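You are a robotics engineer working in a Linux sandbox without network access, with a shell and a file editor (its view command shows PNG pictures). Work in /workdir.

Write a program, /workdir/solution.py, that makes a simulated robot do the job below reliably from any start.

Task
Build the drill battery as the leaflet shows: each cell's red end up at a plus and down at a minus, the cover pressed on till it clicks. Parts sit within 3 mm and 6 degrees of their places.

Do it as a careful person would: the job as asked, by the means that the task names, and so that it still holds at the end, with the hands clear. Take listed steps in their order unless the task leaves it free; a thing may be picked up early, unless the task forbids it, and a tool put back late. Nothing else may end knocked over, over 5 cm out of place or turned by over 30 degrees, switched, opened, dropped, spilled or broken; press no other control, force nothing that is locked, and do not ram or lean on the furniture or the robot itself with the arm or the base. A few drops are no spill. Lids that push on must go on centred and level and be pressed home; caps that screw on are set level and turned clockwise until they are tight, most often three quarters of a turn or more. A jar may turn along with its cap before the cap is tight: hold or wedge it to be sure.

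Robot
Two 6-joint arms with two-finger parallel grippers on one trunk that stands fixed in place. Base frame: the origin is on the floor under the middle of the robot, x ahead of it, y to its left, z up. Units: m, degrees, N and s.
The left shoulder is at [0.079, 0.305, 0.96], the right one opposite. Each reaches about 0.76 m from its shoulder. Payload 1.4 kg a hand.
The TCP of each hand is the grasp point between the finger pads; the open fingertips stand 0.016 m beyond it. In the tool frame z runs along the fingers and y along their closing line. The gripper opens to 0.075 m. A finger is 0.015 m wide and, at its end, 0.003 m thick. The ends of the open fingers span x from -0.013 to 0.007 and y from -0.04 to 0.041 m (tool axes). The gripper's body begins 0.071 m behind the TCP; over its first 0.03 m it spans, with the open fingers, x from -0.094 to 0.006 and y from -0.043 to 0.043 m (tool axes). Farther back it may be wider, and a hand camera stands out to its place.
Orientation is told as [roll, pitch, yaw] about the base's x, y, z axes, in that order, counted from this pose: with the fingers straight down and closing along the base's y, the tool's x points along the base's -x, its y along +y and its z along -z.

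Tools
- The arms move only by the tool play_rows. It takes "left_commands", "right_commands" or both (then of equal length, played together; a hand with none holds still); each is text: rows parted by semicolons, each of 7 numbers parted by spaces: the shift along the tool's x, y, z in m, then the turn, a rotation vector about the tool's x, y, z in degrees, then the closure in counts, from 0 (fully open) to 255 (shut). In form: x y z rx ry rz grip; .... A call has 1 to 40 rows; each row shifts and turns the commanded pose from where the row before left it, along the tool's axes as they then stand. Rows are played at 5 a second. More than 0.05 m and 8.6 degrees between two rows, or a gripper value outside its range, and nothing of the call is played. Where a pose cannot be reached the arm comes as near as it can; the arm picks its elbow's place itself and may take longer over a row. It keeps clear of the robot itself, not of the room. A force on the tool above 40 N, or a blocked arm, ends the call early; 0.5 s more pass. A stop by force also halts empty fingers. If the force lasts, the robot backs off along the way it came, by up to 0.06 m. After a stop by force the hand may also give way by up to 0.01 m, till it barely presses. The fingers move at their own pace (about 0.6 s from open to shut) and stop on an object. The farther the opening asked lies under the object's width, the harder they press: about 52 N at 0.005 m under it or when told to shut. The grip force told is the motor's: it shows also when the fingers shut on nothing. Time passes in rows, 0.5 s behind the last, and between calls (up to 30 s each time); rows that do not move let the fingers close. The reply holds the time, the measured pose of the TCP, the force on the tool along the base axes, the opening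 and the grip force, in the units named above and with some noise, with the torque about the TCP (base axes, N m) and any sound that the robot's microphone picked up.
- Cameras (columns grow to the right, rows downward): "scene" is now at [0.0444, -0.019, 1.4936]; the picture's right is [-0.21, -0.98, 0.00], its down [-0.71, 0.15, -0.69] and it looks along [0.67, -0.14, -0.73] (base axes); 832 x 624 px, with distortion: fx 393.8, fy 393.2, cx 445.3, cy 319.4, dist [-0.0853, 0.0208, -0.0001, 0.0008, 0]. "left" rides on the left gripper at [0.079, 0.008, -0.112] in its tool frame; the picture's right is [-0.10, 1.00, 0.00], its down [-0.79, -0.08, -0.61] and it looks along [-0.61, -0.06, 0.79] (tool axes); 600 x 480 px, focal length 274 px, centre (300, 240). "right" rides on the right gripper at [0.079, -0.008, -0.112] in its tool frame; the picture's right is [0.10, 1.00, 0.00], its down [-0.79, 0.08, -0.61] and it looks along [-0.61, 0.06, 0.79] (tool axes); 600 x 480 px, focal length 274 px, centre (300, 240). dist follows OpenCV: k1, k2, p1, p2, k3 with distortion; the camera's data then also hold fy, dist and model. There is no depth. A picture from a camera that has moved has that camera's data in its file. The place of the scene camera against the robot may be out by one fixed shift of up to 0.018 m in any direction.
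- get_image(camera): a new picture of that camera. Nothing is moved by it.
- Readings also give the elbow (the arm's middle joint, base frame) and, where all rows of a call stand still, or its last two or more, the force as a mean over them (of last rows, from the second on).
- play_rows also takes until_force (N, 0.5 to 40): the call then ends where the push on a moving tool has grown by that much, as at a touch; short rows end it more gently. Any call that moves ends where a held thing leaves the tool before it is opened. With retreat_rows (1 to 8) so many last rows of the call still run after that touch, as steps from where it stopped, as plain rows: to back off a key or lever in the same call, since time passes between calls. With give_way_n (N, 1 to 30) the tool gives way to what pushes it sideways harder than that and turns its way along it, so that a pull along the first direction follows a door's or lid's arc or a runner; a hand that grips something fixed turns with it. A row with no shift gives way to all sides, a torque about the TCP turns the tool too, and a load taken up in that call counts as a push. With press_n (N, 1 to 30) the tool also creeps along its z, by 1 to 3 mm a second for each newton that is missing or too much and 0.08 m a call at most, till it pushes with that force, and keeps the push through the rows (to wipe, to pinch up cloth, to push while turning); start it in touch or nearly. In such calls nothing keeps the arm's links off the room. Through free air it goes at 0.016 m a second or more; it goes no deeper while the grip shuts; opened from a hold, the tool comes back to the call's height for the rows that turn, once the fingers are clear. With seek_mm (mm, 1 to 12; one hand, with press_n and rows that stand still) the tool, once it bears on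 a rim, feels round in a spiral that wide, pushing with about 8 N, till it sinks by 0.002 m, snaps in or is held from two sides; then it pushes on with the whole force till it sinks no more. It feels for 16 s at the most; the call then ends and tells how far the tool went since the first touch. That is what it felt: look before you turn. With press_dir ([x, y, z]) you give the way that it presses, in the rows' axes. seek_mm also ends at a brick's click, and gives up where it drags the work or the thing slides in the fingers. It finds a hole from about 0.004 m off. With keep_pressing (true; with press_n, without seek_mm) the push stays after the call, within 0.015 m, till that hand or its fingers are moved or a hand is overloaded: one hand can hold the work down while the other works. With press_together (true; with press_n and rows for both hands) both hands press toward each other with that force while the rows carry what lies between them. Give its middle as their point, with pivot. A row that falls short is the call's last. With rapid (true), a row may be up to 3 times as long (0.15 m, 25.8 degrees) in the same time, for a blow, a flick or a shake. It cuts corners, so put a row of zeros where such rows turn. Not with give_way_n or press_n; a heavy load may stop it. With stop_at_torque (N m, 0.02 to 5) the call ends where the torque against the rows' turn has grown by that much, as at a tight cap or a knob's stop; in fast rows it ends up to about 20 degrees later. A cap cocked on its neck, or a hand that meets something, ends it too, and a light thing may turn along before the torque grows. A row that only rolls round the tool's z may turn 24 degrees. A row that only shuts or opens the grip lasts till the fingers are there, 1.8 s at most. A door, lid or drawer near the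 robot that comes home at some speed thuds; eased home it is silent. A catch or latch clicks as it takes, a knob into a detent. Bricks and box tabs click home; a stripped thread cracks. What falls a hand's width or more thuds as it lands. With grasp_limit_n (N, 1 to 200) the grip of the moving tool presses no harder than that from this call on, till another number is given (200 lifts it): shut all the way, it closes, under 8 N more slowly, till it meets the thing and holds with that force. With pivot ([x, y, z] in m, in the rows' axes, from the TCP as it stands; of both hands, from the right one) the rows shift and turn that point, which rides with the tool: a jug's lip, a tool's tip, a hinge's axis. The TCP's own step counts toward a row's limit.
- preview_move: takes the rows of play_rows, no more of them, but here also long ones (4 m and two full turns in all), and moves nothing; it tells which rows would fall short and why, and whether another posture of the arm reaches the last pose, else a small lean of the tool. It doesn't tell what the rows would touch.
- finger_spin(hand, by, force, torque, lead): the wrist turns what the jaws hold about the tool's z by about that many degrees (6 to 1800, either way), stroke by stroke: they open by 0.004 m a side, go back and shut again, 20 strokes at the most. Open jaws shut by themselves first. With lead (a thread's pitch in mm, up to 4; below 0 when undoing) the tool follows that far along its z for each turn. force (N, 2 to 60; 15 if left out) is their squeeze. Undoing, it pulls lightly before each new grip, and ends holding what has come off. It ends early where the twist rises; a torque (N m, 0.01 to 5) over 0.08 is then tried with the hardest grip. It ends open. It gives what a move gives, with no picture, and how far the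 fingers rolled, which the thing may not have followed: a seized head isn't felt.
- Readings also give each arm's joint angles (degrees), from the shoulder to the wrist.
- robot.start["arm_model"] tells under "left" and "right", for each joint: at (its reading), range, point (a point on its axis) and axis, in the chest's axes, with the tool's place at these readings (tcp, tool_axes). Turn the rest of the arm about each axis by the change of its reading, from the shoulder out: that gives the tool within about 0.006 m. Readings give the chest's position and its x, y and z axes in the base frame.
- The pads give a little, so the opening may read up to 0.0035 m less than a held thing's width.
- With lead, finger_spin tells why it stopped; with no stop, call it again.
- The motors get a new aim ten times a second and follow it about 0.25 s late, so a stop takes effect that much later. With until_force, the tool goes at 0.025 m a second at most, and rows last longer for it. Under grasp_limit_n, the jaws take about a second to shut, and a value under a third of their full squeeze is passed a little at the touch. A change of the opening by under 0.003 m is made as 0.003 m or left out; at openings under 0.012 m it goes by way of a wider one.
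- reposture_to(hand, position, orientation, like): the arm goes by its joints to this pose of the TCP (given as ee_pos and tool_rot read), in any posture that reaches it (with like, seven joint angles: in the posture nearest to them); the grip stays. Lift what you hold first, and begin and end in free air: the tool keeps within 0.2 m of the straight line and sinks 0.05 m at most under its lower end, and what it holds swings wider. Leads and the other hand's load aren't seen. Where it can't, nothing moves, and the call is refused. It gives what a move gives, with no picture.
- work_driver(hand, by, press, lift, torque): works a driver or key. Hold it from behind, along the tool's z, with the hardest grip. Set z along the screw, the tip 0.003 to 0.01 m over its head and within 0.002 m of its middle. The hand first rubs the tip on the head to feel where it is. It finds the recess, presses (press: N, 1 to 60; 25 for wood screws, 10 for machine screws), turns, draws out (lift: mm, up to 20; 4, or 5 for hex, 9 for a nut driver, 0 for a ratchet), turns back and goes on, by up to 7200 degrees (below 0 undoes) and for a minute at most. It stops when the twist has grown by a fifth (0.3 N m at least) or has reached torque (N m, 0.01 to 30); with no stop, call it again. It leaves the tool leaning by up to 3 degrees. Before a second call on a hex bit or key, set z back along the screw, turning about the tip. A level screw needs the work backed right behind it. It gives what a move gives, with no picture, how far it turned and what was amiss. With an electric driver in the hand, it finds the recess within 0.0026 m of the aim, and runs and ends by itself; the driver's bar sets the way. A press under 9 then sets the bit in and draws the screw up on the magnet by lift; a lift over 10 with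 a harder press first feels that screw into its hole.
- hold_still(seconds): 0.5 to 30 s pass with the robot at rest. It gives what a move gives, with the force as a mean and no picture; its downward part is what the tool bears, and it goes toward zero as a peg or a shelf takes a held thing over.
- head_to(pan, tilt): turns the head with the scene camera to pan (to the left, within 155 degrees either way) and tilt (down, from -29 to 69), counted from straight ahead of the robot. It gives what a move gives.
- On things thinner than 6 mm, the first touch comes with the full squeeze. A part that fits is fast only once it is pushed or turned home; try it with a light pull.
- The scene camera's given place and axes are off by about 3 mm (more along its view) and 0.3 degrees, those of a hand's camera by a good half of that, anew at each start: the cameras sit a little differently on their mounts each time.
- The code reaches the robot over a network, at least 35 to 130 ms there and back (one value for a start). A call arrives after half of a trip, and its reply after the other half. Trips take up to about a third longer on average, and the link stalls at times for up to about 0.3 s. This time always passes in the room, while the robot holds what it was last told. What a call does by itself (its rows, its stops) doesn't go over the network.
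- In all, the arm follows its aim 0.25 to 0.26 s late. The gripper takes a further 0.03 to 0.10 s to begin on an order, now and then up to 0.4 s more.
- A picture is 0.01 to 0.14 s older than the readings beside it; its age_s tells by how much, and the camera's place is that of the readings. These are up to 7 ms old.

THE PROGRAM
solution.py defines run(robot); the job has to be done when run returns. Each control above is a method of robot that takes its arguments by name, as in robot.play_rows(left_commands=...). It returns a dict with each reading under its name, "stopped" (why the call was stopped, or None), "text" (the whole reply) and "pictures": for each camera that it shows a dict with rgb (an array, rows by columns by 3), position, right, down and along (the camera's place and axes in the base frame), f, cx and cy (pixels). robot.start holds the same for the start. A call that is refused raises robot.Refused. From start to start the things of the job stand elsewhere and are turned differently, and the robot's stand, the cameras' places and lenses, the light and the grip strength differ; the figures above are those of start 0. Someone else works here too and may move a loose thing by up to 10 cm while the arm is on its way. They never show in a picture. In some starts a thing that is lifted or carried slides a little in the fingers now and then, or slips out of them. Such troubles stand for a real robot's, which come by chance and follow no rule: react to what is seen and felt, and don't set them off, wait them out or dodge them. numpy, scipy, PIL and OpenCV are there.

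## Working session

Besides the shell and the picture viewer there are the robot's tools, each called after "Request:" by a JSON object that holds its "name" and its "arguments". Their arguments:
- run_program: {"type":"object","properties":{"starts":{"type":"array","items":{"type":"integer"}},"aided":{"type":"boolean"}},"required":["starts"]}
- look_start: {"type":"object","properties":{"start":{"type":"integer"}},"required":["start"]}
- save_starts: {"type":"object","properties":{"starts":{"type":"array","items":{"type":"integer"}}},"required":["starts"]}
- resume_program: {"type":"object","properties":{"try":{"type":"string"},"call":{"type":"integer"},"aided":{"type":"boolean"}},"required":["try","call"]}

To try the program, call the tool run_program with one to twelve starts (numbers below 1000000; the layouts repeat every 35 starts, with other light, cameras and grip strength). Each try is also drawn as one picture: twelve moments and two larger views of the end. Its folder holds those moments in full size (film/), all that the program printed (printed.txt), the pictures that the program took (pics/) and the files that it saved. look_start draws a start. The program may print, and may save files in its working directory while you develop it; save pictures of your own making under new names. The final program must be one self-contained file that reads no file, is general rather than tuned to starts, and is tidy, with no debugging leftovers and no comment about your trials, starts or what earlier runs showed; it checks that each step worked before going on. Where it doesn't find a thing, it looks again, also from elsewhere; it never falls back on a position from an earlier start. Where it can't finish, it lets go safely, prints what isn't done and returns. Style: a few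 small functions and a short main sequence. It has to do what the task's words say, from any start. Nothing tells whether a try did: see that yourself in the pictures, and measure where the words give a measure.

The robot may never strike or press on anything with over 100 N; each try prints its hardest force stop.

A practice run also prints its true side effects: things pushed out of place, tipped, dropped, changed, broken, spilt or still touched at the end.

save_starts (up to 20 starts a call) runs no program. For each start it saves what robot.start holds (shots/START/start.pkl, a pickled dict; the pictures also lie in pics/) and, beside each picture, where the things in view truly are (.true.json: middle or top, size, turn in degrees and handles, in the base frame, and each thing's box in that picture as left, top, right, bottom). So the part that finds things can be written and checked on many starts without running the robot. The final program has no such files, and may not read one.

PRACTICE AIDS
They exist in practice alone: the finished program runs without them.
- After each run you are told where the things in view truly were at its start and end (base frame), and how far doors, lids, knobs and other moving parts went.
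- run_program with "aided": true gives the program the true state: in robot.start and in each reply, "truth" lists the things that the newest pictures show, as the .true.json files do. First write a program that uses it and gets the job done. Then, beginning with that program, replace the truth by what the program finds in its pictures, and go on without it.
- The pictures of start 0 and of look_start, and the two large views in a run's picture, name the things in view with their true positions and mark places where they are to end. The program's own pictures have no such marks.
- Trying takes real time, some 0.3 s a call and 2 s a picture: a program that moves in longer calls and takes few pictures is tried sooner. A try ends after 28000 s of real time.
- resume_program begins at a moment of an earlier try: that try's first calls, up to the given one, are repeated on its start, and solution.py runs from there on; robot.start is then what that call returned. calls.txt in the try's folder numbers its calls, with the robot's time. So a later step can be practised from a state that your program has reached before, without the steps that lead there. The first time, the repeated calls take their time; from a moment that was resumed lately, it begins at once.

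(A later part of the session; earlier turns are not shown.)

```bash
cd /workdir && cat parts/c_vision.py
```

```text
# ---------------------------------------------------------------- fitting shapes to pictures

Edges = namedtuple("Edges", "points tangents change")
Fit = namedtuple("Fit", "pose score")
GAMMA = 2.2


def ranked(fits):
    return sorted(fits, key=lambda fit: -fit.score)


def camera_pose(picture):
    return pose(picture["position"], Rotation.from_matrix(np.c_[picture["right"], picture["down"], picture["along"]]))


class View:
    """An undistorted picture, its camera's pose, and a mask of the pixels that show the room."""

    def __init__(self, picture):
        self.pose = camera_pose(picture)
        self.focal = np.array([picture["f"], picture.get("fy", picture["f"])])
        self.centre = np.array([picture["cx"], picture["cy"]]) - 0.5
        lens = np.vstack([np.c_[np.diag(self.focal), self.centre], [0, 0, 1]])
        rgb = np.ascontiguousarray(picture["rgb"])
        self.rgb = cv2.undistort(rgb, lens, np.array(picture.get("dist", np.zeros(5)))).astype(np.float32)
        self.free = np.pad(np.ones(np.array(rgb.shape[:2]) - 8, np.uint8), 4)

    def pixels(self, points):
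        return points[..., :2] / np.maximum(points[..., 2:], 1e-3) * self.focal + self.centre

    def rays(self, uv):
        return unit(np.concatenate([(uv - self.centre) / self.focal, np.ones_like(uv[..., :1])], -1))

    def without(self, T, clouds):
        """The same view, with the hull of each cloud of points (at pose T in the base frame) masked out."""
        view = copy(self)
        view.free = self.free.copy()
        for points in clouds:
            hull = cv2.convexHull(np.rint(self.pixels(carry(inv(self.pose) @ T, points))).astype(np.int32))
            cv2.fillConvexPoly(view.free, hull, 0)
            cv2.polylines(view.free, [hull], True, 0, 5)
        return view

    def on_level(self, uv, z):
        """The point at height z that shows at a pixel."""
        ray = self.pose[:3, :3] @ self.rays(np.asarray(uv, float))
        return self.pose[:3, 3] + ray * (z - self.pose[2, 3]) / min(ray[2], -0.01)


def lookup(image, uv):
    u, v = np.moveaxis(np.rint(uv).astype(int), -1, 0)
    return image[v.clip(0, image.shape[0] - 1), u.clip(0, image.shape[1] - 1)]


def cast(solids, rays):
    """Distance to, and shaded colour of, the first solid on each ray from the origin."""
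    depth, colour = np.full(len(rays), np.inf), np.tile(np.array(WOOD, float), (len(rays), 1))
    for solid in solids:
        eye, way = inv(solid.frame)[:3, 3], rays @ solid.frame[:3, :3] + 1e-12
        a, b = (-solid.half - eye) / way, (solid.half - eye) / way
        near, far = np.minimum(a, b), np.maximum(a, b)
        if solid.round:
            flat = (way[:, :2] ** 2).sum(1)
            middle = -way[:, :2] @ eye[:2] / flat
            square = middle ** 2 - (eye[:2] @ eye[:2] - solid.half[0] ** 2) / flat
            chord = np.sqrt(np.abs(square)) * np.sign(square)
            near[:, :2], far[:, :2] = (middle - chord)[:, None], (middle + chord)[:, None]
        t = near.max(1)
        hit = (t < far.min(1)) & (t > 0) & (t < depth)
        depth[hit] = t[hit]
        colour[hit] = np.outer(np.where((near[hit, 2] == t[hit]) | solid.round, 1, 0.6), solid.colour)
    return depth, colour


def outline(solid, eye, gap):
    """Points along a solid's edges as seen from eye, and the edges' directions there."""
    def line(a, b):
        count = int(norm(b - a) / gap + 0.37)
        return a + np.outer((np.arange(count) + 0.5) / max(count, 1), b - a), np.tile(unit(b - a), (count, 1))

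    half, thick = solid.half, solid.half[2] > 2e-4
    if solid.round:
        angles = np.linspace(0, 2 * np.pi, int(2 * np.pi * half[0] / gap) + 2, endpoint=False)
        ring = np.c_[np.cos(angles), np.sin(angles), 0 * angles]
        parts = [(half * (ring + [0, 0, end]), np.cross([0, 0, 1], ring)) for end in ((1, -1) if thick else (0,))]
        x, y, _ = carry(inv(solid.frame), [eye])[0]
        for a in np.arctan2(y, x) + np.array([1, -1]) * np.arccos(half[0] / max(np.hypot(x, y), half[0])):
            parts.append(line(half * [np.cos(a), np.sin(a), -1], half * [np.cos(a), np.sin(a), 1]))
    else:
        ends = [(np.roll([-1, u, v], k), np.roll([1, u, v], k)) for k, u, v in product(range(3), (1, -1), (1, -1))]
        parts = [line(half * a, half * b) for a, b in ends if thick or a[2] > 0]
    points, tangents = (np.vstack(column) for column in zip(*parts))
    return carry(solid.frame, points), tangents @ solid.frame[:3, :3].T


def project(view, T, points, tangents):
    """The pixels of edge points, and the edges' normals in the picture."""
    uv = view.pixels(carry(T, points))
    along = unit(view.pixels(carry(T, points + 1e-4 * tangents)) - uv)
    return uv, np.c_[-along[:, 1], along[:, 0]]


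def visible_edges(view, shape, T, others, gap):
    """The shape's edge points that show at pose T (camera frame), with the change of colour across each."""
    points, tangents = (np.vstack(column) for column in zip(*[outline(s, inv(T)[:3, 3], gap) for s in shape]))
    uv, normal = project(view, T, points, tangents)
    seen, solids = carry(T, points), placed(shape, T) + list(others)
    i = np.flatnonzero((lookup(view.free, uv) > 0) & (seen[:, 2] > 0.02))
    i = i[cast(solids, unit(seen[i]))[0] > norm(seen[i], axis=1) - 4e-4]
    across = uv[i] + np.array([-1.8, -0.3, 0.3, 1.8])[:, None, None] * normal[i]
    colour = cast(solids, view.rays(across).reshape(-1, 3))[1].reshape(4, -1, 3)
    steps = np.diff(np.log(colour + 20), axis=0)
    keep = (np.abs(steps[::2]).max((0, 2)) < 0.5) & (colour.min((0, 2)) > 0) & (norm(steps[1], axis=1) > 0.4)
    change = steps[1][keep]
    hue = change - change.mean(1, keepdims=True)
    return Edges(points[i[keep]], tangents[i[keep]], np.where(norm(hue, axis=1, keepdims=True) > 0.5, hue, change))


def find_edges(view, edges, T, reach):
    """For each edge point, where along its normal the picture's edge lies, and how plain it is."""
    uv, normal = project(view, T, edges.points, edges.tangents)
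    steps = np.arange(-reach - 2, reach + 2.01, 0.5)
    grid, along = uv[:, None] + steps[:, None] * normal[:, None], (normal[:, ::-1] * [1, -1])[:, None]
    rgb = np.mean([cv2.remap(view.rgb, np.float32(grid + k * along), None, cv2.INTER_CUBIC)
                   for k in (-1.2, 0, 1.2)], 0).clip(0)
    profile = np.einsum("nsc,nc->ns", np.log(rgb + 20), unit(edges.change))
    rise, rows = profile[:, 6:-2] - profile[:, 2:-6], np.arange(len(uv))
    best = np.argmax(np.minimum(rise, 0.6) * (1 - 0.5 * (steps[4:-4] / reach) ** 2) + 0.05 * rise, 1)
    light = 1000 * (rgb / 255) ** GAMMA
    light -= light.mean(2, keepdims=True) * (np.abs(edges.change.sum(1)) < 1e-6)[:, None, None]
    for _ in range(3):
        window = light[rows[:, None], best[:, None] + np.arange(9)]
        gain = np.einsum("nsc,nc->ns", np.diff(window, axis=1), unit(window[:, 7] - window[:, 1]))
        gain = np.maximum(gain - 0.25 * gain.max(1, keepdims=True), 0) + 1e-6
        exact = best + gain @ (np.arange(8) - 3.5) / gain.sum(1)
        best = np.rint(exact).astype(int).clip(0, rise.shape[1] - 1)
    plain = (rise[rows, best] / np.clip(0.5 * norm(edges.change, axis=1), 0.3, 0.5)).clip(0, 1)
    return uv + (exact / 2 - reach)[:, None] * normal, normal, plain


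def refine(view, shape, T, prior, slack, others=(), gap=0.002, reaches=(6, 4, 3, 2, 2)):
    """Pulls pose T (camera frame) onto the picture's edges; the score is the share of edges found."""
    stiffness = 1 / np.array(slack) ** 2
    for k, reach in enumerate(reaches):
        if k % 2 == 0:
            edges = visible_edges(view, shape, T, others, gap)
        if len(edges.points) < 12:
            return Fit(T, 0.0)
        goal, normal, plain = find_edges(view, edges, T, reach)
        for scale in (reach / 2, reach / 3, reach / 5):
            trials = np.array([T] + [T @ untwist(1e-5 * step) for step in np.eye(6)])
            misses = ((goal - view.pixels(carry(trials, edges.points))) * normal).sum(-1)
            slopes, weight = (misses[0] - misses[1:]) / 1e-5, plain ** 2 / (1 + (misses[0] / scale) ** 2) ** 2
            pull = slopes @ (weight * misses[0]) + stiffness * twist(inv(T) @ prior)
            T = T @ untwist(np.linalg.solve(slopes * weight @ slopes.T + np.diag(stiffness), pull))
    return Fit(T, float(np.mean(plain * np.exp(-(misses[0] / 0.9) ** 2))))


def tones(rgb):
    """Logarithmic colours, in which hue counts for more than brightness."""
    logs = cv2.GaussianBlur(np.log((np.float32(rgb) + 20) / 100), (0, 0), 0.7)
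    return logs - 0.5 * logs.mean(2, keepdims=True)


def correlation(picture, free, drawing, drawn):
    """How like a drawing is to each part of a picture, where the masks free and drawn are both set."""
    def total(a, b):
        return cv2.matchTemplate(np.float32(a), np.float32(b), cv2.TM_CCORR)

    a, b, count = picture * free[..., None], drawing * drawn[..., None], total(free, drawn) + 1e-3
    sums = np.array([[total(a[..., c], drawn), total(free, b[..., c])] for c in range(3)]) / np.sqrt(count.clip(1))
    squares = np.array([total((a * a).sum(2), drawn), total(free, (b * b).sum(2))]) - (sums ** 2).sum(0)
    common = total(a, b) - sums.prod(1).sum(0)
    return common * np.sqrt(count.clip(0) / (drawn.sum() + 1) / squares.clip(0.01).prod(0))


def match(view, shape, guesses, span, step):
    """Draws the shape at each guess (camera frame) and slides that over the picture by up to span pixels."""
    reach, points, fits = int(span / step) + 1, corners(shape), []
    rgb, free = (cv2.resize(a, None, fx=1 / step, fy=1 / step, interpolation=cv2.INTER_AREA) for a in (view.rgb, view.free))
    picture, free = np.pad(tones(rgb), [[reach] * 2, [reach] * 2, [0, 0]]), np.pad(free, reach)
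    for T in guesses:
        uv = view.pixels(carry(T, points)) / step
        (left, top), (right, bottom) = np.clip([uv.min(0) - 2, uv.max(0) + 3], 0, rgb.shape[1::-1]).astype(int)
        if min(right - left, bottom - top) < 5:
            continue
        grid = (np.dstack(np.meshgrid(np.arange(left, right), np.arange(top, bottom))) + 0.5) * step - 0.5
        depth, colour = cast(placed(shape, T), view.rays(grid.reshape(-1, 2)))
        colour[colour.max(1) == 0] = WOOD
        drawn = cv2.dilate(np.uint8(depth < np.inf).reshape(grid.shape[:2]), np.ones((5, 5)))
        window = np.s_[top:bottom + 2 * reach, left:right + 2 * reach]
        scores = correlation(picture[window], free[window], tones(colour.reshape(*drawn.shape, 3)), drawn)
        _, score, _, where = cv2.minMaxLoc(scores)
        old, new = view.rays(grid.mean((0, 1)) + np.array([[reach, reach], where]) * step - reach * step)
        fits.append(Fit(untwist(np.r_[0, 0, 0, np.cross(old, new)]) @ T, score))
    if not fits:
        raise Setback("a part is out of sight")
    return ranked(fits)


def likeness(view, shape, T, points):
    """How well the shape at T (camera frame) explains the picture round the given points of it."""
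    uv = view.pixels(carry(T, points))
    grid = np.dstack(np.meshgrid(*[np.arange(low, high) for low, high in zip(uv.min(0), uv.max(0))]))
    drawing = cast(placed(shape, T), view.rays(grid.reshape(-1, 2)))[1].reshape(*grid.shape[:2], 3)
    free = lookup(view.free, grid)
    return correlation(tones(lookup(view.rgb, grid)), free, tones(drawing), free)[0, 0]
```

```bash
cd /workdir && cat parts/d_arm.py
```

```text
# ---------------------------------------------------------------- an arm

SHOULDER = np.array([0, 1.0, 0, 0, 0, 0])
DRAG = np.array([0.58, 1.1, 1.1, 1.33, 1.1, 0.93])
BACKLASH = np.array([0.16, 0.08, 0.03, 0.05, 0.11, 0.08])
LEAST_STEP = np.array([0.2, 0.55, 0.45, 0.15, 0.12, 0.12])
SCATTER = np.array([0.13, 0.3, 0.3, 0.17, 0.13, 0.13])
STIFFNESS = np.radians([80, 80, 80, 10, 10, 10])
ERROR_SPREAD = np.r_[0.7, 1, 1, 4, 3, 3, [0.015] * 3, [0.002] * 3]
PARKED = np.array([-50, -5, 103, 72, 90, 0.0])
WIDEST = 0.075


def drag(q):
    """How far each joint trails its aim; the shoulder's friction grows with its load."""
    return DRAG + 0.9 * np.sin(np.radians(q[1])) * SHOULDER


class Arm:
    """Moves one arm despite its joints' friction, and learns how far its readings are off.

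    q holds the joint angles, way the sense in which each joint last moved, and aim the angles last commanded;
    bias is the part of their difference that friction does not explain.
    errors holds six joint offsets, a shift of the arm's base and a shift of its camera.
    load is the thing in the fingers, and held its pose in the tool's frame.
    shunned lists postures that led to setbacks.
    """

    def __init__(self, robot, side):
        self.robot, self.side, self.sign = robot, side, 1 if side == "left" else -1
        self.way, self.bias, self.closure = np.zeros(6), np.array([0, -0.3, -0.25, -0.1, 0, 0]), 0
        self.load, self.held, self.heard, self.shunned = None, None, "", []
        self.read(robot.start)
        self.aim = self.q.copy()
        self.mount = inv(forward(self.sign, self.q)) @ camera_pose(robot.start["pictures"][side])
        self.mount[:3, 3] = 0.079, 0.0077 * self.sign, -0.1125
        self.errors, self.sightings, self.centrings = np.zeros(12), [], []

    def read(self, reply):
        turned = Rotation.from_euler("xyz", reply[self.side + "_tool_rot"], degrees=True)
        self.q = inverse(self.sign, pose(reply[self.side + "_ee_pos"], turned) @ DOWN) - self.way * BACKLASH
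        self.width = reply[self.side + "_width"]
        self.heard += reply["text"]
        self.reply = reply  #DBG

    def tool(self, q=None):
        return shift(*self.errors[6:9]) @ forward(self.sign, (self.q if q is None else q) + self.errors[:6])

    def eye(self):
        return shift(*self.errors[9:]) @ self.mount

    def joints(self, T):
        return inverse(self.sign, shift(*-self.errors[6:9]) @ T) - self.errors[:6]

    def cargo(self):
        """Points all over each solid of the load, in the tool's frame."""
        return [lattice(solid) for solid in self.load.hull(self.held)] if self.load else []

    def look(self):
        view = View(self.robot.get_image(camera=self.side)["pictures"][self.side])
        view.pose = self.tool() @ self.eye()
        return view

    def calibrate(self):
        """Fits the errors to where things were seen, and to held things lying midway between the fingers."""
        def misfit(errors):
            self.errors = errors
            seen = twist(inv(known) @ self.tool(q) @ self.eye() @ found) / spread
            aside = [(self.eye() @ point)[1] / 3e-4 for point in self.centrings]
            return np.r_[np.arcsinh(seen.ravel()), aside, errors / ERROR_SPREAD]

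        q, found, known, spread = (np.array(column) for column in zip(*self.sightings))
        self.errors = least_squares(misfit, self.errors, x_scale=ERROR_SPREAD).x

    def play(self, aims):
        """Commands the joint angles row by row, halving rows that are too long."""
        route = np.array([self.aim, *aims])
        while True:
            poses = forward(self.sign, route)
            steps = twist(inv(poses[:-1]) @ poses[1:]) * np.repeat([1, 180 / np.pi], 3)
            long = np.flatnonzero((norm(steps[:, :3], axis=1) > 0.045) | (norm(steps[:, 3:], axis=1) > 8))
            if not len(long):
                break
            route = np.insert(route, long + 1, (route[long] + route[long + 1]) / 2, axis=0)
        for first in range(0, len(steps), 40):
            stopped = self.send(steps[first:first + 40], route[min(first + 40, len(steps))])
            if stopped:
                raise Setback("the %s arm %s" % (self.side, stopped))

    def send(self, steps, aim, **options):
        """Plays rows that end at the aim; returns why they were stopped, if they were."""
        rows = [" ".join("%.6f" % value for value in step) + " %d" % self.closure for step in steps]
        reply = self.robot.play_rows(**{self.side + "_commands": ";".join(rows)}, **options)
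        self.read(reply)
        self.aim = self.q.copy() if reply["stopped"] else aim
        trace("play", self, self.aim, len(rows))  #DBG
        return reply["stopped"]

    def anchor(self):
        """Commands the present pose outright, since a stop of either arm or a seek shifts what is commanded."""
        q = self.q.clip(LOWEST, HIGHEST)
        T = forward(self.sign, q) @ inv(DOWN)
        angles = Rotation.from_matrix(T[:3, :3]).as_euler("xyz", degrees=True)
        self.read(self.robot.reposture_to(hand=self.side, position=T[:3, 3].tolist(), orientation=angles.tolist(),
                                          like=np.insert(q, 2, 0).tolist()))
        self.aim = q

    def follow(self, path, kick=0.0, free=True):
        """Moves along joint angles, leading each joint by its drag; a move through free air teaches the bias."""
        start, aims = self.q, []
        moving = np.abs(path - start).max(0) > 0.1
        for before, after in zip([start, *path], path):
            self.way = np.where(moving & (after != before), np.sign(after - before), self.way)
            lead = self.way * drag(after)
            aims.append(self.bias + np.where(moving, after + lead, start + 0.3 * lead))
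        self.play([aims[0] + kick * moving * self.way * drag(start), *aims[1:], aims[-1]])
        slid = self.way * (self.q - [start, *path][-min(len(path) + 1, 5)]) > 0.4
        trace("follow", self, start, path[-1], self.way * moving, slid & free)  #DBG
        self.bias += 0.2 * free * slid * (path[-1] - self.q).clip(-0.5, 0.5)

    def glide(self, goal, pace=0.012, free=True):
        """Moves the tool straight to the goal, by pace metres a row at most."""
        here = self.tool()
        step = twist(inv(here) @ goal)
        count = int(max(norm(step[:3]), 0.2 * norm(step[3:])) / pace) + 1
        line = np.array([here @ untwist(step * k / count) for k in range(1, count + 1)])
        self.follow(self.joints(line).clip(LOWEST - 2, HIGHEST + 2), free=free)

    def rise(self, height, pace=0.012):
        self.glide(shift(z=height) @ self.tool(), pace, free=False)

    def arc(self):
        """For each metre that the shoulder alone raises the load: how the load moves, and how the joints turn."""
        step = twist(inv(self.tool() @ self.held) @ self.tool(self.q + 0.1 * SHOULDER) @ self.held)
        return step / step[2], 0.1 * SHOULDER / step[2]

    def dip(self, depth):
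        """Lowers the load by the shoulder alone, which keeps it to a known arc."""
        self.follow(self.q - np.outer([0.6, 1], depth * self.arc()[1]), free=False)

    def settle(self, goal, held, weights, tolerance):
        """Nudges as few joints as will do, till the held frame lies near the goal; returns how many nudges it took."""
        kick = np.array([0.2, 0.1, 0.1, 0.2, 0.2, 0.2])
        for nudges in range(7):
            misses = twist(inv(goal) @ self.tool(self.q + np.eye(7, 6, -1) * 0.1) @ held) @ weights.T
            trace("settle", self, misses[0])  #DBG
            if norm(misses[0]) < tolerance * (1 + nudges / 8):
                break
            slopes, choices = (misses[1:] - misses[0]).T / 0.1, []
            for used in map(np.array, list(product((0, 1), repeat=6))[1:]):
                lever = slopes * used
                step = -np.linalg.solve(lever.T @ lever + np.eye(6) * 1e-8, lever.T @ misses[0])
                step = np.sign(step) * np.abs(step).clip(LEAST_STEP, 3) * used
                choices.append((norm(misses[0] + slopes @ step) ** 2 + norm(SCATTER * lever) ** 2, step))
            start, step = self.q, min(choices, key=lambda choice: choice[0])[1]
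            self.follow(np.array([start + step]), kick, free=False)
            kick += 0.12 * ((self.q - start) * step < 0.3 * step ** 2)
        return nudges

    def push(self, point, force):
        """Bears down with force newtons on a point fixed to the tool, by offsetting the soft joints' aims; eases off."""
        heights = (self.tool(self.q + np.eye(7, 6, -1) * 0.1) @ [*point, 1])[:, 2]
        offset = force * (heights[0] - heights[1:]) / np.radians(0.1) / STIFFNESS
        self.way, rest = np.sign(offset), self.q + self.bias
        aim = rest + offset + np.clip(offset, -drag(self.q), drag(self.q))
        self.play([*np.linspace(self.aim, aim, 6)[1:], aim, aim, *np.linspace(aim, rest, 4)])

    def feel(self):
        """Bears down lightly on the load and feels round; tells whether it sank in."""
        return self.send(np.zeros((2, 6)), self.aim, press_n=8, seek_mm=4, press_dir=(-self.tool()[2, :3]).tolist())

    def parked(self):
        return np.abs(self.q - PARKED).max() < 8

    def set_opening(self, opening):
        self.closure = int(round(255 * (1 - min(opening, WIDEST) / WIDEST)))

    def grip(self, opening):
        self.set_opening(opening)
        self.play([self.q + self.bias + 0.3 * self.way * drag(self.q)] * 2)
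```

```bash
cd /workdir && cat parts/e_survey.py
```

```text
# ---------------------------------------------------------------- finding things

ATTITUDES = (CENTRE @ turn("z", 137.5 * np.arange(100))
             @ turn("y", np.degrees(np.arccos(np.linspace(0.99, -0.99, 100)))) @ inv(CENTRE))
TOPPLED = {BOARD.name: shift(z=0.024) @ turn("x", [110, -110]), COVER.name: shift(z=0.03) @ turn("x", [90, -90])}
TUMBLED = (0.02, 0.02, 0.02, 0.3, 0.3, 0.001)


class Thing:
    """Something on the bench, with the parts fitted to it.

    charted is its pose as the head saw it, for as long as it has not been touched.
    """

    def __init__(self, kind, where=None, charted=None):
        self.kind, self.pose, self.charted, self.parts = kind, where, charted, []

    def hull(self, T):
        return placed(self.kind.hull + [solid for kind, seat in self.parts for solid in placed(kind.hull, seat)], T)

    def shape(self):
        return self.kind.shape + [solid for kind, seat in self.parts for solid in placed(kind.shape, seat)]

    def middle(self):
        return (self.pose @ CENTRE)[:3, 3]

    def turn_to(self, kind):
        """A cell of one kind is one of the other kind that stands on its head."""
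        if kind is not self.kind:
            self.kind, self.pose = kind, self.pose @ FLIP


def grounded(view, T, z):
    """Slides a pose in the camera's frame along its ray to height z, and sets it level."""
    return shift(*view.on_level(view.pixels(T[:3, 3]), z)) @ turn("z", yaw_of(view.pose @ T))


def spot(view, shape, z, places, yaws, span, step):
    """Finds one thing that stands at height z, within span pixels of one of the places."""
    def search(poses, span, step):
        return match(view, shape, inv(view.pose) @ np.array(poses), span, step)

    rough = search([shift(x, y, z) @ turn("z", yaw) for x, y in places for yaw in yaws], span, step)
    closer = [grounded(view, fit.pose, z) @ turn("z", yaw) for fit in rough[:5] for yaw in (-6, -3, 0, 3, 6)]
    if np.ptp(yaws) > 180:
        closer += [T @ turn("z", 180) for T in closer]
    best = search(closer, 3 * step, step // 2)[0]
    return Fit(grounded(view, best.pose, z), best.score)


def colour_balance(view):
    """How red and how green each pixel is, against the picture's usual colour."""
    logs = cv2.GaussianBlur(np.log(view.rgb + 20), (0, 0), 0.8)
    red, green, blue = np.moveaxis(logs - np.median(logs[view.free > 0], axis=0), 2, 0)
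    return red - np.maximum(green, blue), green - np.maximum(red, blue)


def green_blots(view, least_area):
    _, _, stats, middles = cv2.connectedComponentsWithStats(np.uint8(colour_balance(view)[1] > 0.16) * view.free)
    return middles[1:][stats[1:, cv2.CC_STAT_AREA] > least_area]


def spot_cells(view, mat):
    """Takes each green blot near the mat for a standing cell, and tells by its top which way up it is."""
    redness, cells = cv2.dilate(colour_balance(view)[0], np.ones((5, 5))), []
    for uv in green_blots(view, 20):
        x, y, _ = view.on_level(uv, BENCH + 0.026)
        if abs(x - mat.pose[0, 3]) > 0.35 or abs(y - mat.pose[1, 3]) > 0.55:
            continue
        top = view.pixels(carry(inv(view.pose), [(x, y, BENCH + 0.046)]))[0]
        kind, z = PLUS_CELL if lookup(redness, top) > 0.12 else MINUS_CELL, BENCH + 0.002
        fit = match(view, kind.shape + [SOCKET], [inv(view.pose) @ shift(x, y, z)], 4, 1)[0]
        where = shift(*grounded(view, fit.pose, z)[:3, 3])
        cells.append(Thing(kind, where, where))
    return cells


def spot_part(view, part, places):
    """The pose of a larger part that stands on the bench, or lies on a long side near its last place; or None."""
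    def attempt(rest, places, span):
        fit = spot(view, placed(part.shape(), rest), BENCH, places, range(0, 360, 15), span, 2)
        note("chart", part.kind.name, round(fit.score, 2), round(lean_of(rest)), mm(fit.pose))  #DBG
        return Fit(fit.pose @ rest, fit.score)

    best = attempt(shift(z=0.003 * (part.kind is CASE)), places, 100)
    if best.score > 0.6:
        return best.pose
    if part.kind.name in TOPPLED and part.pose is not None:
        best = ranked(attempt(rest, [part.pose[:2, 3]], 60) for rest in TOPPLED[part.kind.name])[0]
        if best.score > 0.52:
            return best.pose
    return None


def chart(view, parts):
    """Finds the given parts in the head's picture; returns those found, the leaflet, the mat and the loose cells."""
    places = product(np.arange(0.45, 0.8, 0.06), (-0.14, 0, 0.14))
    leaflet = Thing(LEAFLET, spot(view, LEAFLET.shape, BENCH, places, [0], 60, 4).pose)
    view = view.without(leaflet.pose @ turn("y", -60), [list(product((0.025, 0.31), (-0.2, 0.2), [0]))])
    x, y, _ = leaflet.pose[:3, 3]
    places, found = [(x - 0.17, y + side) for side in (-0.3, 0, 0.3)], []
    for part in parts:
        where = spot_part(view, part, places)
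        if where is not None:
            part.pose = part.charted = where
            found.append(part)
        if part.kind is CASE and part.pose is not None:
            view = view.without(part.pose, [corners([solid]) for solid in part.hull(np.eye(4))])
    mat = Thing(MAT, spot(view, MAT.shape, BENCH, [(x - 0.125, y)], [0], 50, 2).pose)
    x, y, _ = mat.pose[:3, 3]
    blocks = [Thing(BLOCK, spot(view, BLOCK.shape, BENCH, [(x, y + side)], (-15, 0, 15), 40, 2).pose) for side in (-0.26, 0.26)]
    return found + [leaflet, mat] + blocks + spot_cells(view, mat)


def fit_part(view, shape, prior, rough, sway):
    """The best fit from the prior pose or from the rough one; the part may have tilted by about sway radians."""
    offset = (rough - prior)[:3, 3]
    starts = [prior, rough, shift(*offset) @ prior] if norm(offset) > 0.002 else [rough]
    return ranked(refine(view, shape, T, prior, (0.02, 0.02, 0.02, sway, sway, 0.1)) for T in starts)[0]


def track_part(view, part):
    """Fits a larger part that was seen a moment ago; most of it may be hidden."""
    shape, prior = part.shape(), inv(view.pose) @ part.pose
    return fit_part(view, shape, prior, match(view, shape, [prior], 15, 3)[0].pose, 0.002)


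def find_part(view, part, span):
    """Fits a larger part within span pixels of its last pose, or else farther off."""
    base = level(part.pose, part.pose[2, 3])
    rest = inv(base) @ part.pose
    shape, prior = placed(part.shape(), rest), inv(view.pose) @ base
    rough = match(view, shape, prior @ turn("z", np.arange(-6, 7, 3)), span, 3)[0]
    if rough.score < 0.62:
        places = [base[:2, 3] + offset for offset in product((-0.025, 0, 0.025), repeat=2)]
        wide = spot(view, shape, base[2, 3], places, yaw_of(base) + np.arange(-20, 21, 10), 50, 6)
        wide = match(view, shape, [inv(view.pose) @ wide.pose], 8, 3)[0]
        note("wide", rough.score, wide.score, mm(inv(prior) @ wide.pose))  #DBG
        if wide.score > rough.score + 0.05:
            rough, prior = wide, wide.pose
    note("rough %.2f" % rough.score)  #DBG
    fit = fit_part(view, shape, prior, rough.pose, 0.1)
    return Fit(fit.pose @ rest, fit.score * (rough.score > 0.45))


def fit_cell(view, shape, prior, span, slack, others):
    starts = [prior, match(view, shape, [prior], span, 2)[0].pose]
    return ranked(refine(view, shape, T, prior, slack, others, 0.001) for T in starts)[0]


def find_cell(view, cell, span, others):
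    """Fits a cell as it was thought to stand or lie; or any other way, if that explains the picture much better."""
    shape, prior = cell.kind.shape, inv(view.pose) @ cell.pose
    if upright(cell.pose):
        expected = fit_cell(view, shape + [SOCKET], prior, span, (0.02, 0.02, 0.02, 0.005, 0.005, 0.001), others)
    else:
        expected = fit_cell(view, shape, prior, span, TUMBLED, others)
    if expected.score > 0.55:
        return expected
    free = Fit(prior, 0.0)
    for reach in (span + 16, 12):
        starts = [T for T, _ in match(view, shape, free.pose @ ATTITUDES, reach, 2)[:5]]
        free = ranked([free] + [refine(view, shape, T, T, TUMBLED, others, 0.001, (6, 6, 4, 3, 2, 2)) for T in starts])[0]
    note("free %.2f against %.2f, lean %.0f" % (free.score, expected.score, lean_of(view.pose @ free.pose)))  #DBG
    if free.score < max(expected.score + 0.1, 0.45):
        return expected
    return Fit(free.pose @ turn("z", -yaw_of(inv(prior) @ free.pose)), free.score)


def find_held_cell(view, cell, prior, give, others):
    """Fits a cell between the fingers. Its distance shows faintly, and may change by give.

    Unless the others hide its foot, it is also tried swung about the pads.
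    """
    shape, pads, foot = cell.kind.shape, shift(z=0.038), carry(prior, corners([rod(0, 0, (0, 1), 16)]))
    expected = fit_cell(view, shape, prior, 20, (give, 0.01, 0.01, 0.01, 0.01, 0.001), others)
    if (cast(others, unit(foot))[0] < norm(foot, axis=1)).any():
        return expected
    swings = prior @ pads @ turn("y", np.array([-20, -6, 6, 20])) @ inv(pads)
    swung = ranked(fit_cell(view, shape, T, 8, (0.002, 0.002, 0.01, 0.01, 0.1, 0.001), others) for T in swings)[0]
    if swung.score > max(expected.score + 0.08, 0.35): note("swung %.2f against %.2f" % (swung.score, expected.score))  #DBG
    return swung if swung.score > max(expected.score + 0.08, 0.35) else expected


def plumbed(T):
    """A cell's pose, set plumb about its upper end if it nearly is so."""
    if T[2, 2] < 0:
        return plumbed(T @ FLIP) @ FLIP
    top = T @ shift(z=0.038)
    return level(top, top[2, 3] - 0.038) if upright(T) else T
```

```bash
cd /workdir && cat parts/f_plan.py parts/z_debug.py build.py sm.sh; cat x_drop.py
```

```text
# ---------------------------------------------------------------- planning grips and ways

Grip = namedtuple("Grip", "grasps costs width opening")
Plan = namedtuple("Plan", "cost arm grip grasp start goal")
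NO_PLAN = Plan(np.inf, None, None, None, None, None)

TILTS = np.r_[-45:55:5, 55:66:2.5]
SPINS = np.arange(0, 360, 15)
LIFT = 0.06
ABOVE = (0, LIFT)
TIPS = shift(z=-0.008)


def grip_at(x, z, heading, width, opening):
    """Tool poses in a part's frame, from above at every tilt, with the fingers' ends on a point of the part."""
    grasps = shift(x / 1000, 0, z / 1000) @ turn("z", heading) @ turn("y", -TILTS) @ DOWN @ TIPS
    return Grip(grasps, ((TILTS - 10) / 35) ** 2 + 0.7 * (width < 0.01), width, opening)


GRIPS = {
    CASE.name: [grip_at(0, 19, heading, 0.060, 0.075) for heading in (0, 180)]
    + [grip_at(x, 45, heading, width, 0.032) for x, width in ((-68, 0.008), (68, 0.005)) for heading in SPINS[::2]],
    BOARD.name: [grip_at(-25, 36, heading, 0.021, 0.044) for heading in (90, 270)],
    COVER.name: [grip_at(-25, 52, heading, 0.032, 0.054) for heading in (90, 270)],
}
STANDING_CELL_GRIPS = [grip_at(0, 38, 0, 0.022, 0.046)]
FALLEN_CELL_GRIPS = STANDING_CELL_GRIPS + [
    Grip(CENTRE @ turn("y", np.arange(0, 360, 10)) @ TIPS, np.ones(36), 0.022, 0.046),
    Grip(CENTRE @ turn("x", np.array([90, -90])) @ TIPS, np.ones(2), CELL_LENGTH, 0.064)]


def hand_balls(width):
    """Centres (tool frame) and radii of balls that stand for the hand."""
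    fingers_ = [a + share * (b - a) for f in fingers(width) for a, b in f[[(0, 4), (1, 5), (2, 9), (3, 10)], :]
                for share in (0, 0.12, 0.3, 0.6, 1)]
    body = list(product((-0.094, -0.042, 0.01), (-0.046 - width / 2, -0.03, 0.03, 0.046 + width / 2), [-0.071]))
    bulk = [(0.079, 0, -0.112), (0.04, 0, -0.125), (-0.044, 0, -0.13), (-0.044, 0, -0.19)]
    return np.vstack([fingers_, body, bulk]), np.r_[np.zeros(len(fingers_) + len(body)), 0.018, 0.02, 0.05, 0.05]


def clearance(tools, width, solids, load=()):
    """The least gap between the hand (with the load's points) and the solids or the bench, for each tool pose.

    Low down, where a cell block may stand, the gap to the bench counts for less; fingertips may just brush it.
    """
    centres, radii = hand_balls(width)
    points = carry(tools, np.vstack([centres, *load]))
    radii = np.pad(radii, (0, points.shape[-2] - len(radii)))
    gaps = points[..., 2] - radii - BENCH
    gaps = np.maximum(gaps - BLOCK_HEIGHT, 0.25 * gaps + 0.0015 * (radii == 0))
    for solid in solids:
        near = distance(tools[..., :3, 3], solid) < 0.2
        gaps[near] = np.minimum(gaps[near], distance(points[near], solid) - radii)
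    return gaps.min(-1)


def strain(arm, tools, slack):
    """How near tool poses bring the joints to their limits; infinite beyond them."""
    q = arm.joints(tools)
    room = np.minimum(q - LOWEST, HIGHEST - q) + slack
    twisted = 0.4 * ((q[..., 4] - 90) / 90) ** 2 + 0.2 * (q[..., 5] / 110) ** 2
    stretched = ((55 - q[..., 2]).clip(0) / 22) ** 2
    shunned = sum(0.7 * np.exp(-(norm(q - posture, axis=-1) / 25) ** 2) for posture in arm.shunned)
    return np.where(room.min(-1) > 0, np.exp(-room / 8).sum(-1) + twisted + stretched + shunned, np.inf)


def backed(tools, away, up):
    """Tool poses raised by up, and moved level by away in the sense in which the hand's camera looks."""
    ahead = unit(tools[..., :3, :3] @ [-0.079, 0, 0.112] * [1, 1, 0])
    return shift(away * ahead[..., 0], away * ahead[..., 1], up) @ tools


def stance_cost(arm, tools, lookout, width, solids, slack=0):
    """The cost of coming down to each tool pose from the lookout; slack forgives so many degrees and millimetres."""
    cost = np.maximum(strain(arm, tools, slack), strain(arm, backed(tools, *lookout), slack))
    able = np.isfinite(cost)
    if solids and able.any():
        gap = np.min([clearance(backed(tools[able], *at), width, solids) for at in ((0, 0), (0, 0.02), lookout)], 0)
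        gap += slack / 1000
        cost[able] += np.where(gap > 0.001, 3 * np.exp(-gap / 0.005), np.inf)
    return cost


def spun(kind, poses):
    """The poses, and for a cell also each of them turned about its own axis."""
    return (np.reshape(poses, (-1, 1, 4, 4)) @ turn("z", SPINS if kind in CELLS else np.zeros(1))).reshape(-1, 4, 4)


def plan_transfers(arms, kind, start, goals, lookout, solids):
    """For each goal, the cheapest arm and grip that take a part there from start."""
    starts, ends = spun(kind, start), spun(kind, goals)
    grips = GRIPS.get(kind.name, STANDING_CELL_GRIPS if upright(start) and upright(goals[0]) else FALLEN_CELL_GRIPS)
    plans = [NO_PLAN] * len(goals)
    for arm, grip in product(arms, grips):
        taking = stance_cost(arm, starts[:, None] @ grip.grasps, ABOVE, grip.opening, solids) + grip.costs
        able = np.isfinite(taking.min(0))
        if not able.any():
            continue
        taking, grasps = taking[:, able], grip.grasps[able]
        total = stance_cost(arm, ends[:, None] @ grasps, lookout, grip.width + 0.01, solids) + taking.min(0)
        for n, table in enumerate(np.split(total, len(goals))):
            spin, k = np.unravel_index(table.argmin(), table.shape)
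            if table[spin, k] < plans[n].cost:
                first, last = starts[taking[:, k].argmin()], ends[n * len(starts) + spin]
                plans[n] = Plan(table[spin, k], arm, grip, grasps[k], first, last)
    return plans


def costs(plans):
    return np.array([plan.cost for plan in plans])


def seating_costs(arms, kind, goals, lookout, solids):
    """For each goal, the cost of bringing a larger part there in the grip that suits best."""
    return np.min([stance_cost(arm, goals[:, None] @ grip.grasps, lookout, grip.width + 0.01, solids) + grip.costs
                   for arm, grip in product(arms, GRIPS[kind.name])], (0, 2))


def plan_relay(arms, thing, goal, lookout, stands, solids):
    """The first leg of a part's best way to the goal.

    That way is straight, or stands the part on one of the stands first; a fallen cell may be laid there before that.
    """
    def legs(start, goals, lookout=ABOVE):
        return plan_transfers(arms, thing.kind, start, goals, lookout, solids)

    plans = legs(thing.pose, [goal], lookout) if upright(thing.pose) else [NO_PLAN]
    if plans[0].cost < 3.3 or not len(stands):
        return plans[0]
    onward = costs([legs(stand, [goal], lookout)[0] for stand in stands])
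    plans += legs(thing.pose, stands)
    rest = np.r_[0.5 * plans[0].cost, onward]
    if thing.kind in CELLS and not upright(thing.pose):
        stand = stands[onward.argmin()]
        beds = np.vstack(stands[::len(stands) // 5 + 1, None] @ turn("z", SPINS[::2]) @ LYING)
        plans += legs(thing.pose, beds)
        rest = np.r_[rest, onward.min() + 0.5 * costs(legs(stand, beds))]
    return plans[np.argmin(0.5 * costs(plans) + rest)]
import pickle as _pickle
_LOG=[];_TXT=[]
np.set_printoptions(precision=2,suppress=True,linewidth=200)
def mm(T):
    t=twist(T);return np.r_[t[:3]*1000,np.degrees(t[3:])].round(1)
_ROBOT=[None,0,0.]
def note(*a):
    with open('notes.txt','a') as f: print('[%d %.0f]'%(_ROBOT[1],_ROBOT[2]),*a,file=f)
def trace(kind,arm,*a):
    r=arm.reply
    if kind=='play':
        _LOG.append((kind,arm.side,arm.q.copy(),a[0].copy(),r[arm.side+'_contact_force'],r[arm.side+'_wrist_torque'],r.get(arm.side+'_mean force'),_ROBOT[1]))
        extra=[l for l in r['text'].split('\n') if not l.startswith(("clock","left_","right_","chest","head ","left joints","right joints"))]
        if extra or r['stopped']: note('TEXT',r['stopped'],extra)
    else: _LOG.append((kind,arm.side,arm.bias.copy(),*a,_ROBOT[1]))
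def _plain(x):
    if isinstance(x,Kind): return x.name
    if isinstance(x,Thing): return dict(kind=x.kind.name,pose=x.pose,parts=_plain(x.parts))
    if isinstance(x,Arm): return dict(side=x.side,q=x.q.copy(),aim=x.aim.copy(),errors=x.errors.copy(),mount=x.mount,width=x.width,bias=x.bias.copy())
    if isinstance(x,(tuple,list)): return [_plain(y) for y in x]
    return x.copy() if isinstance(x,np.ndarray) else x
def keep(*a): _LOG.append((*_plain(a),_ROBOT[1]))
class _Spy:
    def __init__(s,r): s.r=r;s.start=r.start;s.Refused=r.Refused;s.truth=r.start.get('truth')
    def __getattr__(s,n):
        def call(**k):
            _ROBOT[1]+=1
            r=getattr(s.r,n)(**k);_ROBOT[2]=r.get('clock',_ROBOT[2])
            if n=='get_image':
                s.truth=r.get('truth');p=dict(r['pictures'][k['camera']])
                _LOG.append(('pic',k['camera'],p,s.truth,_ROBOT[1]))
            return r
        return call
_run=run
def run(robot):
    _ROBOT[0]=_Spy(robot)
    try: _run(_ROBOT[0])
    finally:
        for k,l in enumerate(_LOG):
            if l[0]=='pic': l[2]['rgb']=cv2.imencode('.png',np.ascontiguousarray(l[2]['rgb']))[1]
        _pickle.dump(_LOG,open('log.pkl','wb'))
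import glob,sys,re
final='final' in sys.argv
extra=[a for a in sys.argv[1:] if a.endswith('.py')]
files=sorted(glob.glob('/workdir/parts/[a-y]_*.py'))+extra+([] if final else ['/workdir/parts/z_debug.py'])
text='\n\n'.join(open(f).read() for f in files)
if final: text=''.join(l for l in text.splitlines(True) if '#DBG' not in l)
open('/workdir/solution.py','w').write(text);compile(text,'solution.py','exec');print(len(text.splitlines()),'lines')
#!/bin/bash
# summary of runs
for d in "$@"; do echo "== $d: $(tail -1 $d/calls.txt) blocked $(grep -c BLOCKED $d/notes.txt) ok $(grep -c ' OK ' $d/notes.txt) inspects $(grep -c inspect $d/notes.txt)"; grep -E "SETBACK|admit|DROP|BLOCKED|STUCK" $d/notes.txt | cut -c1-150 | head -${N:-12}; cat $d/printed.txt | tail -5; done
_RNG=np.random.default_rng();_PLAN={};_COUNT=Counter()
_send=Arm.send
def _dropping(self,steps,aim,**o):
    if self.load is None: _PLAN.pop(self.side,None)
    elif not o and len(steps)>=3:
        if self.side not in _PLAN:
            n=self.load.kind.name.split()[0];most,p={'cell':(3,0.3),'link':(1,0.8),'cover':(1,0.8),'case':(1,0.3)}[n]
            _PLAN[self.side]=[_RNG.choice([0,1,2],p=[0.35,0.5,0.15]) if _COUNT[n]<most and _RNG.random()<p else -1,0,n]
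        P=_PLAN[self.side];P[1]+=1
        if P[0]==P[1]-1:
            k=min(len(steps)-2,int(_RNG.integers(*[(2,5),(5,10),(1,5)][P[0]])));_COUNT[P[2]]+=1
            wide=int(255*(1-(self.width+0.012)/0.075))
            rows=[" ".join("%.6f"%v for v in s)+" %d"%(wide if i>=k else 255) for i,s in enumerate(steps[:k+2])]
            self.robot.play_rows(**{self.side+"_commands":";".join(rows)})
            r=self.robot.play_rows(**{self.side+"_commands":"0 0 0 0 0 0 255;0 0 0 0 0 0 255"});self.read(r)
            note("DROP",self.load.kind.name,P[0],k,len(steps),mm(self.tool()@self.held),self.width)
            _PLAN[self.side][0]=-1
            return "dropped it"
    return _send(self,steps,aim,**o)
Arm.send=_dropping
```

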